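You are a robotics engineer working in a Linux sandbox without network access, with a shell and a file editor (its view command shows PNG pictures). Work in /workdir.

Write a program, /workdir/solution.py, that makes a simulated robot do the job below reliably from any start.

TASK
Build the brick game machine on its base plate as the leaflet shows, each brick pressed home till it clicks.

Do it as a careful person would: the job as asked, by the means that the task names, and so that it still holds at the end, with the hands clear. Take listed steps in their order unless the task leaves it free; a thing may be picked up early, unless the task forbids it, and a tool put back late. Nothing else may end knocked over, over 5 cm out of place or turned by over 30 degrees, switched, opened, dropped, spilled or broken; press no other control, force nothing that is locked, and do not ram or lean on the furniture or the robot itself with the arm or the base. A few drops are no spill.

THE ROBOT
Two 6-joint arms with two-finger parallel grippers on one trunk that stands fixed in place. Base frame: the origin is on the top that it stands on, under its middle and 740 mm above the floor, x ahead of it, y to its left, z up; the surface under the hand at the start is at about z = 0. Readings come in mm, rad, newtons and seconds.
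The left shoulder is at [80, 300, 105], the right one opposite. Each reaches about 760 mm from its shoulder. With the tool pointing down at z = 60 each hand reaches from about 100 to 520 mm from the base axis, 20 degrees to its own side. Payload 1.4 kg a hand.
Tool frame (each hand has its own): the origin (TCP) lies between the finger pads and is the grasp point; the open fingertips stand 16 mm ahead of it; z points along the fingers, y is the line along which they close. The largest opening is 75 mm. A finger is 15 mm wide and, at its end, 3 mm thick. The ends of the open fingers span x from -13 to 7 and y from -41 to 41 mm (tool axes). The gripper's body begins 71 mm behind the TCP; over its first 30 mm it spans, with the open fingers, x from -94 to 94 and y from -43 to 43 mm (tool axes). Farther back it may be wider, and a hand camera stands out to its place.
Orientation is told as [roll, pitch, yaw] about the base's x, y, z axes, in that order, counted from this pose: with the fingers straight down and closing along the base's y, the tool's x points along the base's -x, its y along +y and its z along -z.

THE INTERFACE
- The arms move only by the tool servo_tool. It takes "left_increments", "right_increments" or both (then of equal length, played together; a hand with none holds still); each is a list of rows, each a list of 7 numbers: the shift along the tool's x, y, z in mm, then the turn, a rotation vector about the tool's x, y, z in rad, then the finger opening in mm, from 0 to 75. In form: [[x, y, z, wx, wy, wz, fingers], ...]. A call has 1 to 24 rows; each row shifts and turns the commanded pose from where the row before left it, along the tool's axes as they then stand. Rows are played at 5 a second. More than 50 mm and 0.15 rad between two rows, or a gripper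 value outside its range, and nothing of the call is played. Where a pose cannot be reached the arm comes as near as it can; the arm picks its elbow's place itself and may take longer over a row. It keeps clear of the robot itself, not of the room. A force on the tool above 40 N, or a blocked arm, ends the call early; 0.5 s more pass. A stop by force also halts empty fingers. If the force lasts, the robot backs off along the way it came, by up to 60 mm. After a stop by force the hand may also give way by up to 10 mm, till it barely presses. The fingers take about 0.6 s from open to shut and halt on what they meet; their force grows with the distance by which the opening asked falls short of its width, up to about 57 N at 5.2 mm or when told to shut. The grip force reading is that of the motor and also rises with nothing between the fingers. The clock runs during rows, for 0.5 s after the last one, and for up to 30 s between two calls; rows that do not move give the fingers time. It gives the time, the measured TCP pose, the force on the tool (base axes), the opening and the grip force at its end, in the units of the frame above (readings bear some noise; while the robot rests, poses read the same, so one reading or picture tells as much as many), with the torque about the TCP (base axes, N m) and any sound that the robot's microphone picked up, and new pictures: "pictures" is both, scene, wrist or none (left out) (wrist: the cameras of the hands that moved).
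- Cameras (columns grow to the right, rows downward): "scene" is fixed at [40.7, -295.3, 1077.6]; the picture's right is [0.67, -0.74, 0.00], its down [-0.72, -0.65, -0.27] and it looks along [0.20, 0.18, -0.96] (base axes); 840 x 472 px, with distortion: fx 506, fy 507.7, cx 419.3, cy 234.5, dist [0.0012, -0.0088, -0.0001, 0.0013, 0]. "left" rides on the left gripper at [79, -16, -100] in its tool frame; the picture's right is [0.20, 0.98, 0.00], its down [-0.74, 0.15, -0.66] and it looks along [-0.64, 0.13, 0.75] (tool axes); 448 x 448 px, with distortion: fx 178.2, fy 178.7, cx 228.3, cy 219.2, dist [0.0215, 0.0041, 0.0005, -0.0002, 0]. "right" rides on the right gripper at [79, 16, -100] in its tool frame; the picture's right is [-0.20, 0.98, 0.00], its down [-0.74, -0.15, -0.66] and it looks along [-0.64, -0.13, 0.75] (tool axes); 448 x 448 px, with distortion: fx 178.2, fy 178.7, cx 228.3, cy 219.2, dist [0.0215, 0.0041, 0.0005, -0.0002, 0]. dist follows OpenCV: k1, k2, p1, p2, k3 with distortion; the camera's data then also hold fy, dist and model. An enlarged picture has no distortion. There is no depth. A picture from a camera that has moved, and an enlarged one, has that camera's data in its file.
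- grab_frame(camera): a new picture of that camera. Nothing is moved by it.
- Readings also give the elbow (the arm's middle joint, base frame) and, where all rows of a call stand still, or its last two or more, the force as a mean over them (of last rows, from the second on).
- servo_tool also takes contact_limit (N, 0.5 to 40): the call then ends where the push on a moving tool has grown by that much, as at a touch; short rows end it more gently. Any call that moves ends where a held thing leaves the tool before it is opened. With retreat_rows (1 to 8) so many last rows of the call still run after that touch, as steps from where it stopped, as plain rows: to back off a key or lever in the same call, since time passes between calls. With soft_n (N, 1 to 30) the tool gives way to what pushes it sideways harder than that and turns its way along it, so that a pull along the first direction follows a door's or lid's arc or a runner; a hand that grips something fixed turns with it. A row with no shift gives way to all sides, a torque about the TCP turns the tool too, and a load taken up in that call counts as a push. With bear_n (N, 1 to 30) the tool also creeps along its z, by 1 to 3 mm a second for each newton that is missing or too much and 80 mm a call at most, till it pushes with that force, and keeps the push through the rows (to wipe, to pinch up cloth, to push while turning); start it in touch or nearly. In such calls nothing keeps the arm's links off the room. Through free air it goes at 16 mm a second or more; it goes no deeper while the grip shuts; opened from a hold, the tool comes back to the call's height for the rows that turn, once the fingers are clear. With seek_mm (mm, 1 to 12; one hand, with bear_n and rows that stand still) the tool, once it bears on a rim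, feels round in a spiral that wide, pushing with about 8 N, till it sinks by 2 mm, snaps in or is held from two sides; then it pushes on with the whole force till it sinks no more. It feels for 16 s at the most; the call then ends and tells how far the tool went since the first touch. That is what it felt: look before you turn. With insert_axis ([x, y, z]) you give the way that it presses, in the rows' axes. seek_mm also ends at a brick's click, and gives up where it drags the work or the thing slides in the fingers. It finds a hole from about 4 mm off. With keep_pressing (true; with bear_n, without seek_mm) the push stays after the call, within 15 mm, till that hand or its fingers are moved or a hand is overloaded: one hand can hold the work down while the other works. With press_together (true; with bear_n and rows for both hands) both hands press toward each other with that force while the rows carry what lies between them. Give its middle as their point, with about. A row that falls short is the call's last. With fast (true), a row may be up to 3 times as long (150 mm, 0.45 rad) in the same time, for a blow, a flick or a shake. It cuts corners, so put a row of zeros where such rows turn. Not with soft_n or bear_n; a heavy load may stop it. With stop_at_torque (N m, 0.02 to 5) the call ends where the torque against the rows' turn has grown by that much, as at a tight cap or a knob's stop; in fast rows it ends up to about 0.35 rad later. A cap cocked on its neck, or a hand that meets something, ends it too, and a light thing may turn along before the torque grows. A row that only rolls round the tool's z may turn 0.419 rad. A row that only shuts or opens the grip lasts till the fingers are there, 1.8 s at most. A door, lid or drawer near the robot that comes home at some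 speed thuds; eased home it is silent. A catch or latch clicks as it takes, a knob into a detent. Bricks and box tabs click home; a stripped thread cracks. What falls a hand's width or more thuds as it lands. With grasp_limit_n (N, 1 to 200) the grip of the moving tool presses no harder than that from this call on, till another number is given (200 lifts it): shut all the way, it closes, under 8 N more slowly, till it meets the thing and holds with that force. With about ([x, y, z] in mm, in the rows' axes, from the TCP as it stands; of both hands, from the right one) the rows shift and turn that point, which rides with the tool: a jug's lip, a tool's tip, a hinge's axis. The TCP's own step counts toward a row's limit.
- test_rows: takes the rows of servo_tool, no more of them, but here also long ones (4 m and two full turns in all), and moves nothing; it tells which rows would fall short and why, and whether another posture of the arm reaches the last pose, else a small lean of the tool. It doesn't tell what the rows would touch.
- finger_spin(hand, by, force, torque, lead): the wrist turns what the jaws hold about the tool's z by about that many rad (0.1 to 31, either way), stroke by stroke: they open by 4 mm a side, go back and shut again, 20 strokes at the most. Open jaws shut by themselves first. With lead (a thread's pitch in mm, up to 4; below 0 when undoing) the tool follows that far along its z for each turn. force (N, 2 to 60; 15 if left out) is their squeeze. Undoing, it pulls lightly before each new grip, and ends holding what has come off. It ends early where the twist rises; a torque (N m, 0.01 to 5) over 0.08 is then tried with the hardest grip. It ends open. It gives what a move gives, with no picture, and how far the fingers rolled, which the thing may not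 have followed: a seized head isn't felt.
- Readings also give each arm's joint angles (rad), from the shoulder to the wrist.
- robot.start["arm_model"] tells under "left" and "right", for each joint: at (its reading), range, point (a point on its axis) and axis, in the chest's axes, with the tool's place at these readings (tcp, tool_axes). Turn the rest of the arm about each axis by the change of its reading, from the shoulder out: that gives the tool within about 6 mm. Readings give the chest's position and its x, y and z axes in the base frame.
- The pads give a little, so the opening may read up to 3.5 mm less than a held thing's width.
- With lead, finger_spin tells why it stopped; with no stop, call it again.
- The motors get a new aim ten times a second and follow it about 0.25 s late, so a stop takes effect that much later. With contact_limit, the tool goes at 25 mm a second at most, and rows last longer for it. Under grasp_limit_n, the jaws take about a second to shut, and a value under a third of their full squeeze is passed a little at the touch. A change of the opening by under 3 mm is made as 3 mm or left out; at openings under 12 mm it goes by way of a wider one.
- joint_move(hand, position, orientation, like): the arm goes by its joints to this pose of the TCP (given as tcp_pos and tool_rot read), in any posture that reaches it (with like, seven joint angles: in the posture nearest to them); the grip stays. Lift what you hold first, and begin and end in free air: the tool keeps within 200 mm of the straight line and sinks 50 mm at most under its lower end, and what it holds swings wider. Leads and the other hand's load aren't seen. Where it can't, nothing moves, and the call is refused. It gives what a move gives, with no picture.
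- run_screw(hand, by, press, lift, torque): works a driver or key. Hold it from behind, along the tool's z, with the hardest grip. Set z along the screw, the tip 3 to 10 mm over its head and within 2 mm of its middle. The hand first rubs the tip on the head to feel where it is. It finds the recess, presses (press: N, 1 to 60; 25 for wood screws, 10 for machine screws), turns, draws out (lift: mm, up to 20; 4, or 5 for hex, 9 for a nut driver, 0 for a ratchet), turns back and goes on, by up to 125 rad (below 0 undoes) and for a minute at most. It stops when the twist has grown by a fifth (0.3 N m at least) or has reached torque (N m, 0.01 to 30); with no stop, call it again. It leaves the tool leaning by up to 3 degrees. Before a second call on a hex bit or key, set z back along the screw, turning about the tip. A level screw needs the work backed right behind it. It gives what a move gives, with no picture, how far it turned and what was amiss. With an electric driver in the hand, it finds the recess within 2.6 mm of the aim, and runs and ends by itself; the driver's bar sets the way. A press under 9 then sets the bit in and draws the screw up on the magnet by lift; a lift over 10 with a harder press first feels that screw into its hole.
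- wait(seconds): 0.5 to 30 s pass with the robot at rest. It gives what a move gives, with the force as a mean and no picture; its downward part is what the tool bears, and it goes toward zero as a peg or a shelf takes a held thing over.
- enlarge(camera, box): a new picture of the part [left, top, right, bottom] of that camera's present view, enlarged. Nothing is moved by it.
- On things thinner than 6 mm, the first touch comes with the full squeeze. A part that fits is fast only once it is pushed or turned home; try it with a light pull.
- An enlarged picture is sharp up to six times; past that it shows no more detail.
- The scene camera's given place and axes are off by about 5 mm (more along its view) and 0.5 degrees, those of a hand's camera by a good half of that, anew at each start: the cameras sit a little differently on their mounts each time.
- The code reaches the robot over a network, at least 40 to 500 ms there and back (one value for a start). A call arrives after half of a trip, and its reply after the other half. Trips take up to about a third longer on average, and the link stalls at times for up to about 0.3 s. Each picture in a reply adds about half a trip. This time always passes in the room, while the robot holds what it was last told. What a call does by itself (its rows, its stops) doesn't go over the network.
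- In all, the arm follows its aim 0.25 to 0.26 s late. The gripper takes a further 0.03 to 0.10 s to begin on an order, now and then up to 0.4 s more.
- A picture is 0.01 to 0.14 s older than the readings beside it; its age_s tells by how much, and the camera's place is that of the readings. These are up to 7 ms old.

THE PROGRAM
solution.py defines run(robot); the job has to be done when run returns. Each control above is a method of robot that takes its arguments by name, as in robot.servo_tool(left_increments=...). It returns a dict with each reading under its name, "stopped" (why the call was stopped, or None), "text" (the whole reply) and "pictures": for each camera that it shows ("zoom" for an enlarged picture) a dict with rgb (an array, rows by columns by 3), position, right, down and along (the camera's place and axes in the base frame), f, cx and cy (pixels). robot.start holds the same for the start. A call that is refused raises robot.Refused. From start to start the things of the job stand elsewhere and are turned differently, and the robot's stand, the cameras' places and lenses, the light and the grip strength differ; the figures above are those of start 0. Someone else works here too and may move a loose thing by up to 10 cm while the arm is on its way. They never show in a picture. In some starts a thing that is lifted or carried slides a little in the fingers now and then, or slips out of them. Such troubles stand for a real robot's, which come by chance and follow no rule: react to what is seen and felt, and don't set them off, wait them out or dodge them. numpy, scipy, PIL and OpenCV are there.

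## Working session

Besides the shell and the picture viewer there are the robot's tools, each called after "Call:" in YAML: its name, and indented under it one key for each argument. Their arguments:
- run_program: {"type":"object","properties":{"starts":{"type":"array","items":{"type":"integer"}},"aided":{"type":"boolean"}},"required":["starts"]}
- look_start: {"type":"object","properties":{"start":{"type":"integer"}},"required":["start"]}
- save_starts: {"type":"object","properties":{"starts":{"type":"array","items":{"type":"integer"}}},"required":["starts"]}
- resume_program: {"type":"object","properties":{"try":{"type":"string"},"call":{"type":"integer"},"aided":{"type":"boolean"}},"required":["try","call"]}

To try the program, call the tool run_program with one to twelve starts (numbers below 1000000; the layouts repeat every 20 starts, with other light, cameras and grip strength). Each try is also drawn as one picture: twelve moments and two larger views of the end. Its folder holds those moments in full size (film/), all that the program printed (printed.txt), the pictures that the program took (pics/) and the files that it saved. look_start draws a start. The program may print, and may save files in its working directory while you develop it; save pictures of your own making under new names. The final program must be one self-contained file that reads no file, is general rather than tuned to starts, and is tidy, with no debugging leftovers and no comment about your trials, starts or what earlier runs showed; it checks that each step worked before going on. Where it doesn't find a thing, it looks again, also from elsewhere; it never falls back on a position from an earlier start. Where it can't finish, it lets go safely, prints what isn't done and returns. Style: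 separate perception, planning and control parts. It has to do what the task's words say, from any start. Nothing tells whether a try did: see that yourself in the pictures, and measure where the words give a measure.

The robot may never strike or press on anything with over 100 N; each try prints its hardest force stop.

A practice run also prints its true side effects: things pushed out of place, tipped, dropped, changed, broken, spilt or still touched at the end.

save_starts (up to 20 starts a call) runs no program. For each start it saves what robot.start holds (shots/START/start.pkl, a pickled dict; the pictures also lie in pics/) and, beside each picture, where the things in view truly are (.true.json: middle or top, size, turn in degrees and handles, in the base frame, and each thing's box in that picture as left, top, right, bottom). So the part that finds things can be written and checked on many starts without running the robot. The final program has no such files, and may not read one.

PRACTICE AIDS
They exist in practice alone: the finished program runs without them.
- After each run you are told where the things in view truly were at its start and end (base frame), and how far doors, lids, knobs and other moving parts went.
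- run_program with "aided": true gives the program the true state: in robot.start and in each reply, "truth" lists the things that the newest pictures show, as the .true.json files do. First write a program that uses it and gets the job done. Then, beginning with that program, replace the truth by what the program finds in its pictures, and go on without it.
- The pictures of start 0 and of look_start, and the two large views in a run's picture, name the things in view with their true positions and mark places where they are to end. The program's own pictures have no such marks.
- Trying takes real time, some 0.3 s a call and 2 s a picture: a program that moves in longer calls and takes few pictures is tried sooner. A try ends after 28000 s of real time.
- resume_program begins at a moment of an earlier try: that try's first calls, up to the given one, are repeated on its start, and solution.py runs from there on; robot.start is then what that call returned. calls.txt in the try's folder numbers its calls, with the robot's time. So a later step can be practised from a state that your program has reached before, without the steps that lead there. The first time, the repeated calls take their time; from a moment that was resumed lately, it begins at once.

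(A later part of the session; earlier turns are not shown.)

```bash
cd /workdir && ls && wc -l src/*.py && ls tmp | head -100
```

```text
mk.sh
pics
runs
shots
solution.py
src
start0
tmp
    17 src/00_head.py
   102 src/10_geometry.py
   121 src/15_arm_model.py
    95 src/20_kit.py
   291 src/30_edges.py
   158 src/33_world.py
   180 src/35_find.py
    68 src/36_calibrate.py
    83 src/37_track.py
   248 src/50_space.py
   281 src/55_grasps.py
   209 src/60_arm.py
   165 src/65_station.py
   125 src/70_handling.py
   152 src/75_seating.py
   161 src/80_job.py
  2456 total
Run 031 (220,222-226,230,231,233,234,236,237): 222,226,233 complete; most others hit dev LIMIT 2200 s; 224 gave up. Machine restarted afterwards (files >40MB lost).
023_start16.pkl
023_start4.pkl
024_start20.pkl
024_start21.pkl
024_start23.pkl
024_start25.pkl
024_start26.pkl
024_start27.pkl
024_start30.pkl
024_start31.pkl
024_start33.pkl
024_start34.pkl
024_start37.pkl
024_start38.pkl
__pycache__
a.png
b.png
b.sh
bias.py
cal16.pkl
cal18.pkl
det.pkl
dev.py
ds.py
e.py
e1.py
fitplate.py
kin.py
leaf.py
lg.sh
lp.sh
m0.jpg
m1.jpg
m2.jpg
m3.jpg
model.py
off.py
pul.py
q.pkl
rows.pkl
seated.pkl
seated.py
show.py
sm.py
src_027
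sub.py
t.py
t1.py
t10.py
t11.py
t12.py
t13.py
t14.py
t15.py
t16.py
t17.py
t18.py
t19.py
t2.py
t20.out
t20.py
t21.py
t3.py
t30.py
t31.py
t32.py
t33.py
t34.py
t35.py
t36.py
t37.py
t38.py
t4.py
t5.py
t6.py
t7.py
t8.py
t9.py
truth.py
v.py
x.py
x0.py
xlib.py
```

```bash
cd /workdir && cat src/00_head.py src/20_kit.py src/60_arm.py
```

```text
"""Builds the brick game machine of the leaflet on its base plate.

Lengths are in mm, angles in rad, forces in N. A pose is a 4 x 4 matrix; a
twist is a shift followed by a rotation vector, both in the axes of the pose
that it changes.
"""
import collections
import contextlib
import functools
import itertools
from dataclasses import dataclass, field, replace

import cv2
import numpy as np
from scipy.optimize import least_squares
from scipy.spatial import ConvexHull
from scipy.spatial.transform import Rotation


# =============================================================================
# The kit and the leaflet
# =============================================================================

PITCH = 16.0
BRICK_HEIGHT = 19.2
PLATE_HEIGHT = 6.4
SLOPE_LIP = 6.9
SIDE_PLAY = 0.3
STUD_HEIGHT = 4.05
STUD_RADIUS = 4.7
HOLE_RADIUS = 2.88
BOARD_HEIGHT = 9.0
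BOARD_SIZE = np.array([300.0, 800.0])


class Kind:
    """A sort of piece. Its frame lies in the middle of its foot, x along it and z up."""

    def __init__(self, name, colour, length, width, height, form="box"):
        self.name, self.colour, self.height, self.form = name, colour, height, form
        self.look = colour, length, width, form
        self.half = np.array([length, width]) * PITCH / 2 - SIDE_PLAY
        a, b = self.half
        corners = box([-a, -b, 0], [a, b, height])
        self.studs = np.array([[(i - (length - 1) / 2) * PITCH, (j - (width - 1) / 2) * PITCH, height]
                               for i in range(length) for j in range(width)])
        self.symmetry = 4 if length == width else 2
        if form == "slope":
            profile = [(-b, 0), (-b, SLOPE_LIP), (0, height), (b, height), (b, 0)]
            corners = [(x, y, z) for x in (-a, a) for y, z in profile]
            self.studs = self.studs[self.studs[:, 1] > 0]
            self.symmetry = 1
        elif form == "round":
            corners = np.concatenate([ring(24) * (a - 0.15) + level * Z for level in (0, height)])
            self.symmetry = 24
        self.solid = Solid(corners)
        self.centre = height / 2 * Z
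        stud_tops = self.studs[:, None] + ring(8) * (STUD_RADIUS - 0.5) + STUD_HEIGHT * Z
        self.extremes = np.r_[self.solid.corners, stud_tops.reshape(-1, 3)]


BASE_PLATE = Kind("grey base plate", "grey", 6, 6, PLATE_HEIGHT)
PURPLE_2X4 = Kind("purple 2x4 brick", "purple", 4, 2, BRICK_HEIGHT)
PURPLE_1X4 = Kind("purple 1x4 brick", "purple", 4, 1, BRICK_HEIGHT)
PURPLE_1X2 = Kind("purple 1x2 brick", "purple", 2, 1, BRICK_HEIGHT)
PURPLE_PLATE = Kind("purple 2x4 plate", "purple", 4, 2, PLATE_HEIGHT)
BLACK_2X2 = Kind("black 2x2 brick", "black", 2, 2, BRICK_HEIGHT)
BLACK_PLATE = Kind("black 2x4 plate", "black", 4, 2, PLATE_HEIGHT)
TEAL_2X4 = Kind("teal 2x4 brick", "teal", 4, 2, BRICK_HEIGHT)
TEAL_SLOPE = Kind("teal sloped brick", "teal", 4, 2, BRICK_HEIGHT, "slope")
YELLOW_2X4 = Kind("yellow 2x4 brick", "yellow", 4, 2, BRICK_HEIGHT)
WHITE_PLATE = Kind("white 1x2 plate", "white", 2, 1, PLATE_HEIGHT)
RED_ROUND = Kind("red round brick", "red", 1, 1, BRICK_HEIGHT, "round")


@dataclass(eq=False)
class Part:
    """A piece at its place in the frame of the base plate."""
    kind: Kind
    frame: np.ndarray
    step: int = 0


def leaflet_part(step, kind, columns, rows, bricks_below, plates_below=0):
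    """Columns count 0 to 5 from the left, rows 0 to 5 from the machine's front."""
    position = [(np.mean(columns) - 2.5) * PITCH, (np.mean(rows) - 2.5) * PITCH,
                bricks_below * BRICK_HEIGHT + (1 + plates_below) * PLATE_HEIGHT]
    runs_backward = np.ptp(rows) > np.ptp(columns)
    return Part(kind, pose(rot(Z * np.pi / 2 * runs_backward), position), step)


LEAFLET = (
    Part(BASE_PLATE, pose(), 1),
    leaflet_part(2, PURPLE_2X4, (1, 4), (1, 2), 0),
    leaflet_part(2, PURPLE_2X4, (1, 4), (3, 4), 0),
    leaflet_part(3, PURPLE_2X4, (1, 4), (3, 4), 1),
    leaflet_part(3, BLACK_2X2, (2, 3), (1, 2), 1),
    leaflet_part(4, PURPLE_1X2, (1, 1), (1, 2), 1),
    leaflet_part(4, PURPLE_1X2, (4, 4), (1, 2), 1),
    leaflet_part(5, PURPLE_2X4, (1, 2), (1, 4), 2),
    leaflet_part(5, PURPLE_2X4, (3, 4), (1, 4), 2),
    leaflet_part(6, TEAL_SLOPE, (1, 4), (2, 3), 3),
    leaflet_part(6, PURPLE_1X4, (1, 4), (4, 4), 3),
    leaflet_part(7, BLACK_PLATE, (1, 4), (0, 1), 3),
    leaflet_part(8, WHITE_PLATE, (3, 4), (0, 0), 3, 1),
    leaflet_part(8, RED_ROUND, (1, 1), (0, 0), 3, 1),
    leaflet_part(9, TEAL_2X4, (1, 4), (3, 4), 4),
    leaflet_part(10, YELLOW_2X4, (1, 4), (2, 3), 5),
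    leaflet_part(10, PURPLE_1X4, (1, 4), (4, 4), 5),
    leaflet_part(11, PURPLE_PLATE, (1, 4), (3, 4), 6),
)
KIT = collections.Counter(part.kind for part in LEAFLET[1:])


# =============================================================================
# Control: one soft arm with its gripper and camera
# =============================================================================

class Setback(Exception):
    """A step did not work and may be tried anew."""


class ModelMoved(Setback):
    """The model has to be found again first."""


class Arm:
    """Drives the joints through their friction: each one moves only when its aim is a band ahead of it."""

    BAND = np.array([7, 25, 21, 22, 18, 18]) * 1e-3
    STICTION = np.array([[6, 18, 12, 7, 7, 0], [6, 3, 8, 7, 8, 0]]) * 1e-3
    PULSE_GAIN = np.array([0.45, 0.8, 0.6, 0.55, 0.45, 0.55])
    PULSE_SCATTER = np.array([1.2, 4.0, 3.0, 2.0, 1.2, 1.2]) * 1e-3
    SHOULDER = np.eye(6)[1]

    def __init__(self, robot, hand, sounds):
        self.robot, self.hand, self.side = robot, hand, HANDS[hand]
        self.chain = Chain(robot.start["arm_model"][hand], np.round(robot.start["chest position"]), self.side)
        self.lens = robot.start["pictures"][hand]
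        self.sounds = sounds
        self._read(robot.start)
        self.aim = self.q.copy()
        self.push = np.zeros(6)
        self.bands, self.stiction = np.array([self.BAND] * 2), self.STICTION.copy()
        self.fingers = FULL_OPENING
        self.held, self.held_width = None, 0.0
        self.given_mount = inverse(self.chain.forward(self.q)) @ camera_frame(self.lens)
        self.calibration = Calibration(self.chain, self.given_mount)

    def _read(self, reply):
        self.reply = reply
        angles = np.array(reply[f"{self.hand}_joint angles"])[MOVING_JOINTS]
        implied = self.chain.solve(tool_pose(reply[f"{self.hand}_tcp_pos"], *reply[f"{self.hand}_tool_rot"][::-1]))
        agree = implied is not None and np.abs(implied - angles).max() < 0.01
        self.q = (angles + implied) / 2 if agree else angles
        self.opening = reply[f"{self.hand}_gripper_width"]
        self.force = np.array(reply[f"{self.hand}_contact_force"])
        self.sounds += (reply.get("heard") or "").replace(",", " ").split()

    @property
    def tool(self):
        return self.calibration.tool(self.q, self.push)

    def posture(self, tool):
        q = self.calibration.solve(tool)
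        if self.chain.slack(q) < 0.025:
            raise Setback(f"the {self.hand} arm does not reach")
        return q

    def play(self, aims, step=45.0):
        """Sends joint aims, one to a row unless they lie more than a step apart."""
        aims = self._paced(np.clip(aims, *(self.chain.limits + [0.012, -0.012]).T), step)
        for first in range(0, len(aims), 24):
            poses = [self.chain.forward(q) for q in [self.aim, *aims[first:first + 24]]]
            rows = [[*twist_between(a, b).tolist(), float(self.fingers)] for a, b in zip(poses, poses[1:])]
            self._read(self.robot.servo_tool(**{f"{self.hand}_increments": rows}))
            self.aim = np.array(aims[first:first + 24][-1])
            if self.reply["stopped"]:
                self.aim = self.q.copy()
                raise Setback(f"the {self.hand} arm was stopped: {self.reply['stopped']}")
            if f"{self.hand} hand out of reach" in self.reply["text"]:
                self.reset_aim()
                raise Setback(f"the {self.hand} arm fell short of its aim")

    def reset_aim(self):
        """Rows count from the commanded pose, which any stop changes; this makes it the present pose."""
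        self.aim = self.q.copy()
        with contextlib.suppress(self.robot.Refused):
            self._read(self.robot.joint_move(hand=self.hand, position=self.reply[f"{self.hand}_tcp_pos"],
                                             orientation=self.reply[f"{self.hand}_tool_rot"],
                                             like=self.reply[f"{self.hand}_joint angles"]))

    def _paced(self, aims, step):
        """The aims with as many between them as keeps each row within the step."""
        result, last = [], self.aim
        for aim in aims:
            for count in itertools.count(1):
                between = np.linspace(last, aim, count + 1)
                poses = [self.chain.forward(q) for q in between]
                twists = np.array([twist_between(a, b) for a, b in zip(poses, poses[1:])])
                if norm(twists[:, :3]).max() <= step and norm(twists[:, 3:]).max() <= 0.14:
                    break
            result += list(between[1:])
            last = aim
        return result

    def lead(self, change):
        """How far the aims have to be ahead of joints that are to change by so much."""
        return np.clip(change / 0.004, -1, 1) * np.where(change > 0, self.bands[1], self.bands[0])

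    def follow(self, path):
        """Takes the joints briskly along a path."""
        changes = np.diff([self.q, *path], axis=0)
        aims = [q + 0.85 * self.lead(change) for q, change in zip(path, changes)]
        self.push = np.where(np.abs(changes[-1]) > 0.004, np.sign(changes[-1]), self.push)
        self.play(aims + aims[-1:] * 2)

    def slide(self, tool):
        """Takes the tool gently along a straight line, and learns from how far each joint trails."""
        start, step = self.tool, twist_between(self.tool, tool)
        shares = np.linspace(0, 1, int(norm(step[:3]) / 25) + 2)[1:]
        path = [self.q] + [self.posture(twisted(start, step * share)) for share in shares]
        changes = np.diff(path, axis=0)
        self.push = np.where(np.abs(changes[-1]) > 0.004, np.sign(changes[-1]), self.push)
        self.play([self.q + 0.9 * self.lead(changes[0])])
        aims = [q + self.lead(change) for q, change in zip(path[1:], changes)]
        self.play(aims + aims[-1:], 12.0)
        entries = (changes[-1] > 0).astype(int), range(6)
        trail = np.clip(np.sign(changes[-1]) * (self.aim - self.q), 0.2 * self.BAND, 1.9 * self.BAND)
        self.bands[entries] += 0.4 * (trail - self.bands[entries]) * (np.abs(changes[-1]) > 0.015)

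    def misalignment(self, carried, target, tolerance, hover=0.0):
        """How far a frame that rides on the tool is from its target, and how the joints change that, in tolerances.

        With a hover, the frame is to wait that high, where the shoulder alone will bring it down onto the target.
        """
        now, jacobian = self.tool @ carried, self.chain.jacobian(self.q, carried[:3, 3])
        error = np.r_[target[:3, 3] - now[:3, 3], rotvec(target[:3, :3] @ now[:3, :3].T)]
        landing = np.eye(6)
        if hover:
            landing[[0, 1, 3, 4, 5], 2] = -jacobian[[0, 1, 3, 4, 5], 1] / jacobian[2, 1]
        return (landing @ error + hover * np.eye(6)[2]) / tolerance, landing @ jacobian / tolerance[:, None]

    def nudge(self, error, effect):
        """Mends a misalignment by a brief pulse on those joints that add the least scatter."""
        def plan(joints):
            change = np.zeros(6)
            change[list(joints)] = np.linalg.lstsq(effect[:, joints], error, rcond=None)[0]
            left, scatter = error - effect @ change, np.hypot(self.PULSE_SCATTER, 0.25 * change) * (change != 0)
            return not within_tolerance(left, 0.8), left @ left + ((effect * scatter) ** 2).sum(), change

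        choices = (joints for count in range(1, 7) for joints in itertools.combinations(range(6), count))
        change = min(map(plan, choices), key=lambda option: option[:2])[2]
        start, way, size = self.q, np.sign(change), np.abs(change)
        entries = (way > 0).astype(int), range(6)
        pulse = self.bands[entries] + self.stiction[entries] + np.minimum(size / self.PULSE_GAIN, size + 0.009)
        self.play([start + way * pulse, start + change], 49.0)
        self.push = np.where(way != 0, way, self.push)
        lacking = way * (start + change - self.q) / self.PULSE_GAIN
        self.stiction[entries] += np.clip(lacking * 0.7 / (1 + size / 0.01), -0.005, 0.005)
        self.stiction = np.clip(self.stiction, self.STICTION - 0.012, self.STICTION + 0.016)

    def align(self, carried, target, tolerance, hover=0.0, tries=8):
        for _ in range(tries):
            error, effect = self.misalignment(carried, target, tolerance, hover)
            if within_tolerance(error):
                break
            self.nudge(error, effect)

    def swing(self, point, height):
        """Brings a point of the tool to a height by the shoulder, while friction holds the other joints."""
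        start, slope = self.q, self.chain.jacobian(self.q, point)[2, 1]
        way = self.push[1] = 1 if apply(self.tool, point)[2] > height else -1
        for extra in (0, 0.005, 0.01):
            to_go = (height - apply(self.tool, point)[2]) / slope
            if extra and way * to_go * -slope < 1.0:
                break
            taut = self.q[1] - start[1] + way * (self.bands[int(way > 0), 1] + extra)
            self.play(start + np.outer(taut + np.linspace(0, to_go, 3), self.SHOULDER), 12.0)

    def press(self, point, force):
        """Presses a point of the tool straight down."""
        aim = pressing_aim(self.chain, self.q, point, force - 1.5 * (1 - self.SHOULDER))
        self.play(np.linspace(self.aim, aim + self.lead(self.SHOULDER), 4)[1:])

    def relax(self):
        self.play(np.linspace(self.aim, self.q + 0.7 * self.lead(-self.SHOULDER), 3)[1:])

    def grip(self, opening):
        self.fingers = opening
        self.play([self.aim] * 2)

    def take(self, area):
        """A view of an area of the hand's picture, once the arm is at rest."""
        for _ in range(3):
            data = self.robot.enlarge(camera=self.hand, box=list(area))["pictures"]["zoom"]
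            view = View(data, self.calibration, self.q, self.push.copy(), self.opening)
            moved = twist_between(self.chain.forward(self.q) @ self.given_mount, camera_frame(data))
            if norm(moved[:3]) < 2 and norm(moved[3:]) < 0.013:
                break
            self.play([self.aim])
        return view

    def look(self, points, margin=12.0):
        """A view that shows the given points of the base frame."""
        seen = apply(inverse(self.tool @ self.calibration.mount), points)
        flat = seen[:, :2] / np.maximum(seen[:, 2:], 30)
        flat *= 1 + self.lens["dist"][0] * (flat ** 2).sum(1, keepdims=True)
        size = np.array(self.lens["rgb"].shape[1::-1])
        pixels = np.clip(flat * self.lens["f"] + [self.lens["cx"], self.lens["cy"]], 0, size)
        side = int(np.clip(np.ptp(pixels, axis=0).max() + 2 * margin, size.min() / 5, size.min()))
        left, top = np.clip((pixels.min(0) + pixels.max(0) - side) / 2, 0, size - side).astype(int).tolist()
        return self.take([left, top, left + side, top + side])


def tolerances(across, height, tilt, yaw):
    return np.array([across, across, height, tilt, tilt, yaw])


def within_tolerance(error, factor=1.0):
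    return max(norm(error[:2]), abs(error[2]), norm(error[3:5]), abs(error[5])) < factor
```

```bash
cd /workdir && cat src/65_station.py src/70_handling.py
```

```text
# =============================================================================
# Control: taking the arms about the table and looking around
# =============================================================================

class Station:
    """Both arms and what they know of the table. One arm works while the other is parked."""

    def __init__(self, robot):
        self.sounds = []
        self.arms = [Arm(robot, hand, self.sounds) for hand in HANDS]
        self.world = World()
        self.scans = itertools.count()
        self.last_driven = None

    def space(self, arm, without=None):
        return Space(arm, self.arms, self.world, [thing for thing in self.world.things if thing is not without])

    def obstacles(self, with_model=True):
        return solids(stand_blocks(self.arms) + (self.world.model.blocks if with_model else []))

    def working_arm_first(self):
        return sorted(self.arms, key=lambda arm: -norm(arm.q - PARKED))

    def _go(self, arm, q):
        if arm is not self.last_driven:
            arm.reset_aim()
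            self.last_driven = arm
        load = arm.held.extremes if arm.held else np.zeros((0, 3))
        arm.follow(self.space(arm).route(arm.q, q, max(arm.opening, arm.fingers), load))

    def park(self, arm):
        if np.abs(arm.q - PARKED).max() > 0.08:
            self._go(arm, PARKED)

    def travel(self, arm, q):
        for other in self.arms:
            if other is not arm:
                self.park(other)
        self._go(arm, q)

    def measure_mount(self, arm):
        """Finds how the camera sits on the hand, against backgrounds until one shows the fingertips well."""
        results = []
        for x, y in ((330, 260), (300, 190), (380, 200), (270, 280)):
            self.travel(arm, arm.posture(tool_pose([x, arm.side * y, 110])))
            tips = np.concatenate([solid.corners for solid in finger_solids(FULL_OPENING, 1)])
            results.append(mount_from_fingertips(arm.look(apply(arm.tool, tips), 20)))
            if results[-1][1] > 0.5:
                break
        arm.calibration.set_mount(max(results, key=lambda result: result[1])[0])

    def scan(self, near, far):
        """Views of the table between near and far to each arm's side; no far means past the board's end."""
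        views, board = [], self.world.board
        for arm in self.working_arm_first():
            cells = table_cells(arm.side, near, far or max(arm.side * board.low[1], arm.side * board.high[1]) + 70)
            arm.fingers = FULL_OPENING
            for q, area in self.space(arm).cover(cells, next(self.scans)) if len(cells) else ():
                self.travel(arm, q)
                views.append(arm.take(area))
        return views

    def overviews(self, centre, radius):
        """Views of the surroundings of a point, one after the other and each from elsewhere."""
        around = centre + ring(8) * radius
        for arm in sorted(self.arms, key=lambda arm: norm(arm.chain.base - centre)):
            for q in self.space(arm).diverse_viewpoints(centre, 3, (240, 300, 380)):
                if not arm.held:
                    arm.fingers = FULL_OPENING
                self.travel(arm, q)
                yield arm.look(around)

    def _plate_sightings(self, plate):
        sightings = []
        for arm in self.working_arm_first():
            for q in sorted(self.space(arm).diverse_viewpoints(plate.centre, 6, (200, 260, 320, 380)), key=lambda q: q[5]):
                self.travel(arm, q)
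                view = arm.look(plate.extremes, 25)
                found = Finder(view.picture(), None, self.obstacles(False)).find([plate.shape])
                sightings += [Sighting(view, thing) for thing in found if thing.score > SURE]
        return sightings

    def _piece_sightings(self, views, least_score, kinds=KIT):
        obstacles = self.obstacles()
        return group_sightings([Sighting(view, thing) for view in views
                                for thing in pieces_in(view, self.world.board, obstacles, kinds)
                                if thing.score > least_score], 35)

    def survey(self):
        """Calibrates arms and cameras, and finds base plate, board and pieces."""
        world, calibrations = self.world, [arm.calibration for arm in self.arms]
        for arm in self.arms:
            self.measure_mount(arm)
        views = self.scan(-100, 390)
        plates = [thing for view in views
                  for thing in Finder(view.picture(), None, self.obstacles(False)).find([model_shape(LEAFLET[:1])])]
        for plate in sorted(plates, key=lambda thing: -thing.score)[:3]:
            sightings = self._plate_sightings(plate)
            if len(sightings) >= 5:
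                break
        else:
            raise Setback("the base plate was not found")
        world.model = Thing(model_shape(LEAFLET[:1]), calibrate(calibrations, sightings))
        world.board = find_board(view.picture() for view in views)
        views += self.scan(400, None)
        world.model.frame = calibrate(calibrations, sightings, self._piece_sightings(views, 0.65))
        world.board = find_board(view.picture() for view in views)
        world.pieces = [group[0].thing for group in self._piece_sightings(views, SURE - 0.02)]

    def look_around(self, centre, kind):
        """Takes stock of the pieces near a point, from more sides as long as none of the kind shows."""
        for view in self.overviews(centre, 130):
            found = [group[0].thing for group in self._piece_sightings([view], SURE - 0.02)]
            self.world.renew(found)
            if any(thing.kind is kind and norm(thing.centre - centre) < 130 for thing in found):
                return

    def search_table(self, kind):
        """Looks over the whole table for a piece of this kind, then more closely at whatever may be one."""
        likely = [group[0].thing for group in self._piece_sightings(self.scan(-100, None), 0.4, [kind])]
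        self.world.renew([thing for thing in likely if thing.score > SURE])
        for thing in sorted(likely, key=lambda thing: thing.kind.look != kind.look)[:6]:
            if not any(piece.kind is kind for piece in self.world.pieces):
                self.look_around(thing.centre, kind)

    def find_model(self):
        """Finds the model anew, as it may have been moved or have lost its last parts."""
        model = self.world.model
        shapes = list(dict.fromkeys(model.shape.minus(model.shape.parts[:0:-1][:count]) for count in (0, 1, 3)))
        for view in self.overviews(model.centre, 150):
            found = Finder(view.picture(), self.world.board, self.obstacles(False)).find(shapes, heading(model.frame))
            best = max(found, key=lambda thing: thing.score, default=None)
            if best and best.score > 0.62:
                model.frame = best.frame
                return
        raise ModelMoved("the model was not found")

    def inspect_model(self):
        """Checks the uncovered parts. One that no view shows in its place counts as a loose piece again."""
        model = self.world.model
        doubtful, strays, located = model.shape.uncovered(), {}, False
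        for view in self.overviews(model.centre, 75) if doubtful else ():
            picture = view.picture()
            seen = refit_model(picture, model, model.shape.centre, True)
            if seen.score < FAIR_FIT:
                continue
            model.frame, located = seen.frame, True
            for part in list(doubtful):
                piece, in_place = part_as_seen(picture, model, part)
                strays[part] = strays.get(part) or piece
                if in_place:
                    doubtful.remove(part)
            if not doubtful:
                break
        if doubtful and not located:
            raise ModelMoved("the model is not where it was")
        model.shape = model.shape.minus(doubtful)
        for part in doubtful:
            print(f"The {part.kind.name} is not in its place")
            if strays[part]:
                self.world.pieces.append(strays[part])
            else:
                self.look_around(model.frame[:3, 3], part.kind)


# =============================================================================
# Control: taking a piece and setting it down
# =============================================================================

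def confirm_piece(station, arm, piece):
    """Measures the piece from above. If it is not as planned for, the surroundings are looked at anew."""
    view = arm.look(piece.extremes, 28)
    found = [thing for thing in pieces_in(view, station.world.board, station.obstacles(), [piece.kind])
             if thing.score > 0.6 and norm(thing.centre - piece.centre) < 40]
    seen = min(found, key=lambda thing: norm(thing.centre - piece.centre), default=None)
    if seen is None or seen.kind is piece.kind and piece.seen_closely and seen.score < piece.score:
        kept = refit(view.picture(), piece, spread(5, 0.06, piece.shape.centre), [station.world.model])
        seen = kept if kept.score > GOOD_FIT + 0.08 else seen
    if seen and seen.kind is piece.kind:
        frame = nearest_equal(piece.kind, seen.frame, piece.frame)
        if norm(seen.centre - piece.centre) < 18 and norm(twist_between(piece.frame, frame)[3:]) < 0.2:
            piece.frame = frame
            return
    station.world.pieces.remove(piece)
    if seen:
        seen.seen_closely = True
        station.world.renew([seen])
    else:
        station.look_around(piece.centre, piece.kind)
    raise Setback(f"the {piece.kind.name} does not lie as it was seen before")


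def close_in(arm, piece, grasp, model):
    """Brings the open fingers around the piece."""
    tool = piece.frame @ grasp.tool
    upward = unit(Z - tool[2, 1] * tool[:3, 1])
    above = shift(upward * (piece.extremes[:, 2].max() - tip_corners(tool)[:, 2].min() + 3)) @ tool
    tips = shift(TIP * Z)
    arm.fingers = grasp.opening
    arm.slide(above)
    arm.align(tips, above @ tips, tolerances(1.5 if grasp.on_studs else 2.5, 4, 0.03, 0.03))
    if not grasp.on_studs:
        arm.slide(shift(2 * Z) @ tool)
    leeway = 1.0 if piece.kind.height == PLATE_HEIGHT else 2.0
    tolerance = tolerances(0.6, 1.5, 0.015, 0.015) if grasp.on_studs else tolerances(1.2, leeway, 0.015, 0.025)
    hover = 3.0 * grasp.on_studs
    for leniency in (1.3, 1.3, 1.3, 1.8, 2.5):
        picture = arm.look(piece.extremes).picture()
        seen = refit(picture, piece, spread(2, 0.015, piece.shape.centre), [model])
        if seen.score < GOOD_FIT:
            seen = refit(picture, piece, spread(4, 0.06, piece.shape.centre), [model])
        if seen.score < FAIR_FIT:
            raise Setback(f"the {piece.kind.name} was lost from sight")
        piece.frame = seen.frame
        if within_tolerance(arm.misalignment(tips, piece.frame @ grasp.tool @ tips, tolerance, hover)[0], leniency):
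            break
        arm.align(tips, piece.frame @ grasp.tool @ tips, tolerance, hover, 5)
    else:
        raise Setback(f"the fingers did not come into line with the {piece.kind.name}")
    if grasp.on_studs:
        arm.swing(TIP * Z, apply(piece.frame @ grasp.tool, TIP * Z)[2] - 1.2)


def check_hold(arm, picture, in_front=()):
    """Measures how the piece sits in the fingers."""
    if arm.opening < arm.held_width - 3:
        raise Setback(f"the {arm.held.kind.name} is not in the fingers")
    piece, axes = Thing(arm.held.shape, arm.tool @ arm.held.frame), arm.held.frame[:3, :3].T
    pads = apply(inverse(arm.held.frame), (TIP - 3) * Z)
    seen = refit(picture, piece, spread([1, 0.5, 0.7], [0.01, 0.03, 0.02], pads, axes), in_front)
    if seen.score < max(arm.held.score - 0.08, GOOD_FIT):
        slid = refit(picture, piece, spread([4, 1, 4], [0.04, 0.2, 0.06], pads, axes), in_front)
        seen = max(seen, slid, key=lambda thing: thing.score)
    if seen.score < FAIR_FIT:
        raise Setback(f"the {piece.kind.name} sits askew in the fingers")
    arm.held = Thing(seen.shape, inverse(arm.tool) @ seen.frame, seen.score)
    return seen


def pick_up(station, move):
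    arm, piece, grasp = move.arm, move.piece, move.grasp
    above = arm.posture(shift(STANDOFF * Z) @ piece.frame @ grasp.tool)
    arm.fingers = FULL_OPENING if station.space(arm).clearance(above, FULL_OPENING) > 12 else grasp.opening
    station.travel(arm, above)
    confirm_piece(station, arm, piece)
    close_in(arm, piece, grasp, station.world.model)
    arm.grip(0)
    if abs(arm.opening + 1 - grasp.width) > 2:
        raise Setback(f"the fingers closed to {arm.opening:.0f} mm on the {piece.kind.name}")
    in_hand = inverse(arm.tool) @ piece.frame
    closing = grasp.across
    squared = turn(np.cross(in_hand[:3, :3] @ closing, Y)) @ in_hand
    arm.held = Thing(piece.shape, shift(-Y * apply(squared, piece.kind.centre)[1]) @ squared, 0.8)
    arm.held_width = grasp.width
    station.world.pieces.remove(piece)
    arm.slide(shift(STANDOFF * Z) @ arm.tool)
    check_hold(arm, arm.look(apply(arm.tool, arm.held.extremes)).picture())


def rise(arm, height):
    """Lifts the tool straight up, as far as the arm reaches."""
    for share in (1, 0.7, 0.45, 0.25):
        tool = shift(share * height * Z) @ arm.tool
        if arm.chain.slack(arm.calibration.solve(tool)) > 0.035:
            return arm.slide(tool)


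def set_down(station, arm, spots):
    """Lays the held piece on the first of the spots that the arm can serve, and looks how it came to lie."""
    shape, opening = arm.held.shape, min(arm.opening + 12, FULL_OPENING)
    tool = station.space(arm).release_pose(arm.held, opening, spots)
    if tool is None:
        raise Setback(f"there is no place to set the {shape.kind.name} down")
    station.travel(arm, arm.posture(shift(30 * Z) @ tool))
    arm.slide(shift(3 * Z) @ tool)
    arm.swing(arm.held.centre, apply(tool, arm.held.centre)[2] - 1.5)
    arm.relax()
    piece, arm.held = Thing(shape, arm.tool @ arm.held.frame), None
    station.world.pieces.append(piece)
    arm.grip(opening)
    rise(arm, STANDOFF)
    arm.grip(FULL_OPENING)
    found = pieces_in(arm.look(piece.extremes, 28), station.world.board, station.obstacles(), [shape.kind])
    found = [thing for thing in found if thing.score > 0.6 and thing.kind is shape.kind and thing.coincides(piece, 30)]
    station.world.pieces.remove(piece)
    station.world.renew(found)
    if not found:
        station.look_around(piece.centre, shape.kind)
```

```bash
cd /workdir && cat src/75_seating.py src/80_job.py
```

```text
# =============================================================================
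# Control: pressing a piece home
# =============================================================================

class Seating:
    """Brings the held piece over its studs by sight, sets it on them and presses till it clicks."""

    HOVER = 3.2
    TRIAL_OFFSETS = [(0, 0)] * 4 + [(0.6, 0), (-0.6, 0), (0, 0.5), (0, -0.5), (0, 0), (1.1, 0), (-1.1, 0), (0, 0)]

    def __init__(self, station, arm, part, target):
        self.station, self.arm, self.part, self.target = station, arm, part, target
        self.model = station.world.model
        self.studs = apply(inverse(target) @ part.frame, engaged_studs(part))
        self.ranging = Ranging(arm.calibration.mount[:3, 3])
        self.miss = None     # the twist from the seat to the piece, as last seen
        self.level = np.inf  # the seat's height while the model stands on the board
        self.sunk = 0.0      # how far the last push took the piece down
        self.clings = False  # whether the model has risen with the piece
        reach = part.kind.half[0]
        self.tolerance = tolerances(0.4, 2.2, 0.45 / max(reach, 25), 0.1 if part.kind.form == "round" else 0.3 / reach)

    @property
    def seat(self):
        return self.model.frame @ self.target

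    def observe(self, widely=False):
        """Measures piece and model in one picture."""
        arm, kind, reach = self.arm, self.part.kind, 100 if widely else 22
        near_seat = apply(self.target, box([*-kind.half - reach, -reach], [*kind.half + reach, 0]))
        near_seat = apply(self.model.frame, np.clip(near_seat, self.model.shape.extremes.min(0), self.model.shape.extremes.max(0)))
        picture = arm.look(np.r_[apply(arm.tool, arm.held.extremes), near_seat], 14 if widely else 4).picture()
        piece = check_hold(arm, picture, [self.model])
        arm.held.frame = self.ranging.steadied(arm.held)
        seen = refit_model(picture, self.model, self.target[:3, 3], widely, [piece])
        if seen.score < GOOD_FIT and not widely:
            return self.observe(True)
        if seen.score < GOOD_FIT:
            raise ModelMoved("the model is not where it was")
        self.model.frame, self.model.score = seen.frame, seen.score
        self.miss = twist_between(self.seat, arm.tool @ arm.held.frame)
        self.clings |= self.seat[2, 3] > self.level + 2.5 and self.miss[2] < STUD_HEIGHT

    def over_studs(self):
        return norm(self.miss[:2]) < 3 and self.miss[2] > -2.5 and norm(self.miss[3:5]) < 0.15

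    def engaged(self):
        deep = self.miss[2] < 1.3 or self.sunk > 0.9 and self.miss[2] < STUD_HEIGHT - 1
        return self.over_studs() and (deep or self.clings)

    def approach(self):
        """Comes down a little away from the pieces that stand beside the seat."""
        arm, aside = self.arm, 5.0 * away_from_neighbours(self.part, self.model.shape.parts)

        def waiting(height):
            return self.model.frame @ shift(aside + height * Z) @ self.target

        self.station.travel(arm, arm.posture(waiting(30) @ inverse(arm.held.frame)))
        self.observe(True)
        if aside.any() or norm(self.miss[:2]) > 10:
            arm.align(arm.held.frame, waiting(30), tolerances(2, 5, 0.03, 0.03))
        arm.slide(waiting(STUD_HEIGHT + self.HOVER + 1) @ inverse(arm.held.frame))

    def land(self, offset):
        """Nudges the piece over its studs and lowers it onto them."""
        arm = self.arm
        for leniency in np.geomspace(1, 2.5, 12):
            self.observe()
            self.level = min(self.level, self.seat[2, 3] + 0.5)
            landing = shift(offset + STUD_HEIGHT * Z) @ self.seat
            error, effect = arm.misalignment(arm.held.frame, landing, self.tolerance, self.HOVER)
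            if within_tolerance(error, leniency) or self.engaged():
                break
            arm.nudge(error, effect)
        arm.swing(arm.held.frame[:3, 3], min(self.seat[2, 3], self.level + 1) + min(self.miss[2], STUD_HEIGHT) - 1.2)
        self.observe()

    def push(self, patience):
        """Presses harder step by step until there is a sound, or the piece sinks no more or not at all."""
        arm, heard, touch = self.arm, len(self.arm.sounds), None
        enough = 2.5 + 2.4 * len(self.studs) + patience * (0.5 if juts_out(self.part) else 2)
        for force in rising_forces(self.part):
            before = self.miss[2]
            arm.press(apply(arm.held.frame, self.studs.mean(0)), force)
            self.observe()
            touch = self.miss[2] if touch is None else touch
            self.sunk = touch - self.miss[2]
            stalled = force >= enough and before - self.miss[2] < 0.15 and (self.sunk < 0.4 or self.miss[2] < 0.8)
            if arm.sounds[heard:] or stalled or not self.over_studs() or norm(arm.force) > 33:
                return

    def feel_distance(self):
        """A piece that did not go on rests on the studs' tops, which tells how far from the camera it is."""
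        lowest = apply(twisted(pose(), self.miss), self.studs)[:, 2].min()
        self.ranging.lower_by(0.9 * np.clip(lowest - STUD_HEIGHT, -2, 1), self.arm.tool[2, :3])

    def let_go(self):
        arm, space = self.arm, self.station.space(self.arm)
        openings = [min(arm.held_width + play, FULL_OPENING) for play in (16, 12, 9, 6)]
        arm.held, self.model.shape = None, self.model.shape.plus(self.part)
        arm.grip(next((opening for opening in openings if space.clearance(arm.q, opening) > 1), openings[-1]))
        arm.swing(TIP * Z, apply(arm.tool, TIP * Z)[2] + 7)
        rise(arm, 23)

    def run(self):
        """Leaves the piece on its studs with the hand above it."""
        arm = self.arm
        self.approach()
        for attempt, offset in enumerate(self.TRIAL_OFFSETS):
            self.sunk, heard = 0.0, len(arm.sounds)
            self.land(unit(arm.tool[:3, :2].T * [1, 1, 0]).T @ offset)
            if self.engaged() or norm(self.miss[:2]) < 1.2 + norm(offset):
                self.push(attempt)
                arm.relax()
                if self.engaged() or "click" in arm.sounds[heard:] and self.miss[2] < STUD_HEIGHT / 2:
                    return self.let_go()
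                if not self.over_studs():
                    raise ModelMoved("the model gave way")
                self.feel_distance()
            foot = arm.held.frame[:3, 3]
            arm.swing(foot, apply(arm.tool, foot)[2] + self.HOVER + 0.5)
        raise Setback(f"the {self.part.kind.name} does not go onto its studs")


def press_with_fingertips(station, spot):
    """Presses on a spot of the model with the shut fingers, harder step by step until there is a sound."""
    model = station.world.model
    options = [(arm, station.space(arm).fingertip_pose(apply(model.frame, spot.top), heading(model.frame @ spot.part.frame)))
               for arm in station.working_arm_first()]
    arm, tool = next(((arm, tool) for arm, tool in options if tool is not None), (None, None))
    if arm is None:
        return
    tool, tip = inverse(model.frame) @ tool, shift(apply(inverse(tool) @ model.frame, spot.top))
    arm.fingers = 30
    station.travel(arm, arm.posture(model.frame @ shift(20 * Z) @ tool))
    seen = refit_model(arm.look(model.extremes).picture(), model, spot.top, True)
    if seen.score < GOOD_FIT:
        raise ModelMoved("the model is not where it was")
    model.frame = seen.frame
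    arm.grip(0)
    arm.slide(model.frame @ shift(6 * Z) @ tool)
    arm.align(tip, model.frame @ tool @ tip, tolerances(1.0, 2.5, 0.06, 0.06), 4.0)
    heard = len(arm.sounds)
    arm.swing(tip[:3, 3], apply(model.frame, spot.top)[2] - 0.8)
    for force in spot.forces:
        if not arm.sounds[heard:] and norm(arm.force) < 34:
            arm.press(tip[:3, 3], force)
    arm.relax()
    arm.swing(tip[:3, 3], apply(model.frame, spot.top)[2] + 5)
    rise(arm, 18)


# =============================================================================
# The job
# =============================================================================

class Job:
    """Works through the leaflet, part by part."""

    TRIES = 16

    def __init__(self, robot):
        self.station = Station(robot)
        self.arms, self.world = self.station.arms, self.station.world
        self.troubles = Setback, robot.Refused
        self.loose = 0         # parts that have yet to click
        self.newest = None     # the part that was put on last, until it is made fast
        self.unsettled = False  # whether something was heard to pop or fall

    @property
    def missing(self):
        built = self.world.model.shape.parts if self.world.model else ()
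        return [part for part in LEAFLET[1:] if part not in built]

    def persist(self, step, *arguments):
        """Repeats a step until it tells that it is done, tidying up after each setback."""
        for _ in range(self.TRIES):
            try:
                if step(*arguments):
                    return
            except self.troubles as trouble:
                print(f"Setback: {trouble}")
                self.recover(isinstance(trouble, ModelMoved))
        raise Setback("too many tries have failed")

    def recover(self, model_moved=False):
        """Gets the hands empty and into free air."""
        for _ in range(3):
            try:
                for arm in self.station.working_arm_first():
                    self.free_hand(arm)
                self.station.last_driven = None
                if model_moved:
                    self.station.find_model()
                    self.station.inspect_model()
                return
            except self.troubles as trouble:
                print(f"Setback: {trouble}")

    def free_hand(self, arm):
        if arm.held and arm.opening > 5:
            arm.relax()
            rise(arm, 30)
            set_down(self.station, arm, spots_as_held(self.arms, self.world, arm))
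            return
        lost, arm.held = arm.held, None
        if self.station.space(arm).clearance(arm.q, arm.opening) < 12:
            arm.relax()
            arm.grip(min(arm.opening + 5, FULL_OPENING))
            rise(arm, 30)
        if lost:
            self.station.look_around(np.r_[apply(arm.tool, lost.centre)[:2], BOARD_HEIGHT], lost.kind)

    def prepare(self):
        self.station.survey()
        self.world.model.frame = best_heading(self.arms, self.world)
        return True

    def advance(self, handicaps):
        """Moves a piece on its way to the next place of the model; tells whether it is there."""
        part = self.missing[0]
        move = Planner(self.arms, self.world, part, handicaps).next_move()
        if move is None:
            self.station.search_table(part.kind)
            return False
        arm, way = move.arm, (move.arm, move.grasp.facing)
        handicap, handicaps[way] = handicaps[way], 2 * handicaps[way] + 1
        pick_up(self.station, move)
        if move.spot is not None:
            set_down(self.station, arm, [move.spot, *spots_as_held(self.arms, self.world, arm)])
            handicaps[way] = handicap + 0.5
            return False
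        _, target = Planner(self.arms, self.world, part, handicaps).seat(arm, inverse(arm.held.frame), move.grasp.release, True)
        if target is None:
            raise Setback(f"the {part.kind.name} cannot be seated as it is held")
        try:
            Seating(self.station, arm, part, target).run()
        except self.troubles:
            if part in self.missing:
                raise
            self.recover()
        self.newest = part
        return True

    def listen(self):
        """Counts in the sounds since the last time. A part that comes loose pops once for each that bears it."""
        sounds = self.station.sounds
        pops = [sound for sound, _ in itertools.groupby(sounds)].count("pop")
        self.loose = max(self.loose + pops - sounds.count("click"), int(sounds[-1:] == ["pop"]))
        self.unsettled |= any(sound != "click" for sound in sounds)
        sounds.clear()

    def press_home(self, spots, anyway=False):
        """Presses on one spot after the other while a click is still owed."""
        while spots and (self.loose or anyway):
            press_with_fingertips(self.station, spots.pop(0))
            self.listen()
        return True

    def make_fast(self, part):
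        """Gets the clicks that are owed. The bearer of a jutting part is pressed down again in any case."""
        clicked, owed = "click" in self.station.sounds, self.loose
        self.loose += 1
        self.listen()
        spots = sorted(pressing_spots(self.world.model.shape.parts),
                       key=lambda spot: (clicked or spot.part is not part, part.step - spot.part.step > 1, juts_out(spot.part)))
        own = [spot for spot in spots if spot.part is part]
        if juts_out(part):
            self.persist(self.press_home, [] if clicked else list(own))
            spots = [spot for spot in spots if clicked or spot not in own]
            self.persist(self.press_home, [spots.pop(0)], True)
        self.persist(self.press_home, spots[:6 if self.loose > owed else 1])

    def inspect(self):
        count = len(self.missing)
        self.station.inspect_model()
        self.loose, self.unsettled = max(0, self.loose + count - len(self.missing)), False
        return True

    def build(self):
        self.persist(self.prepare)
        for _ in range(2 * len(LEAFLET)):
            owed = self.loose
            self.persist(self.advance, collections.Counter())
            self.make_fast(self.newest)
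            print(f"Step {self.newest.step}: the {self.newest.kind.name} is on")
            if self.loose > owed or self.unsettled or not self.missing:
                self.persist(self.inspect)
            if not self.missing:
                return

    def finish(self):
        self.recover()
        for arm in self.arms:
            self.station.park(arm)

    def report(self):
        if self.loose:
            print(f"Not done: {self.loose} of the parts were not heard to click")
        for part in self.missing:
            print(f"Not done: the {part.kind.name} of step {part.step} is not built in")


def run(robot):
    job = Job(robot)
    for stage in (job.build, job.finish):
        try:
            stage()
        except job.troubles as trouble:
            print(f"Giving up: {trouble}")
    job.report()
```

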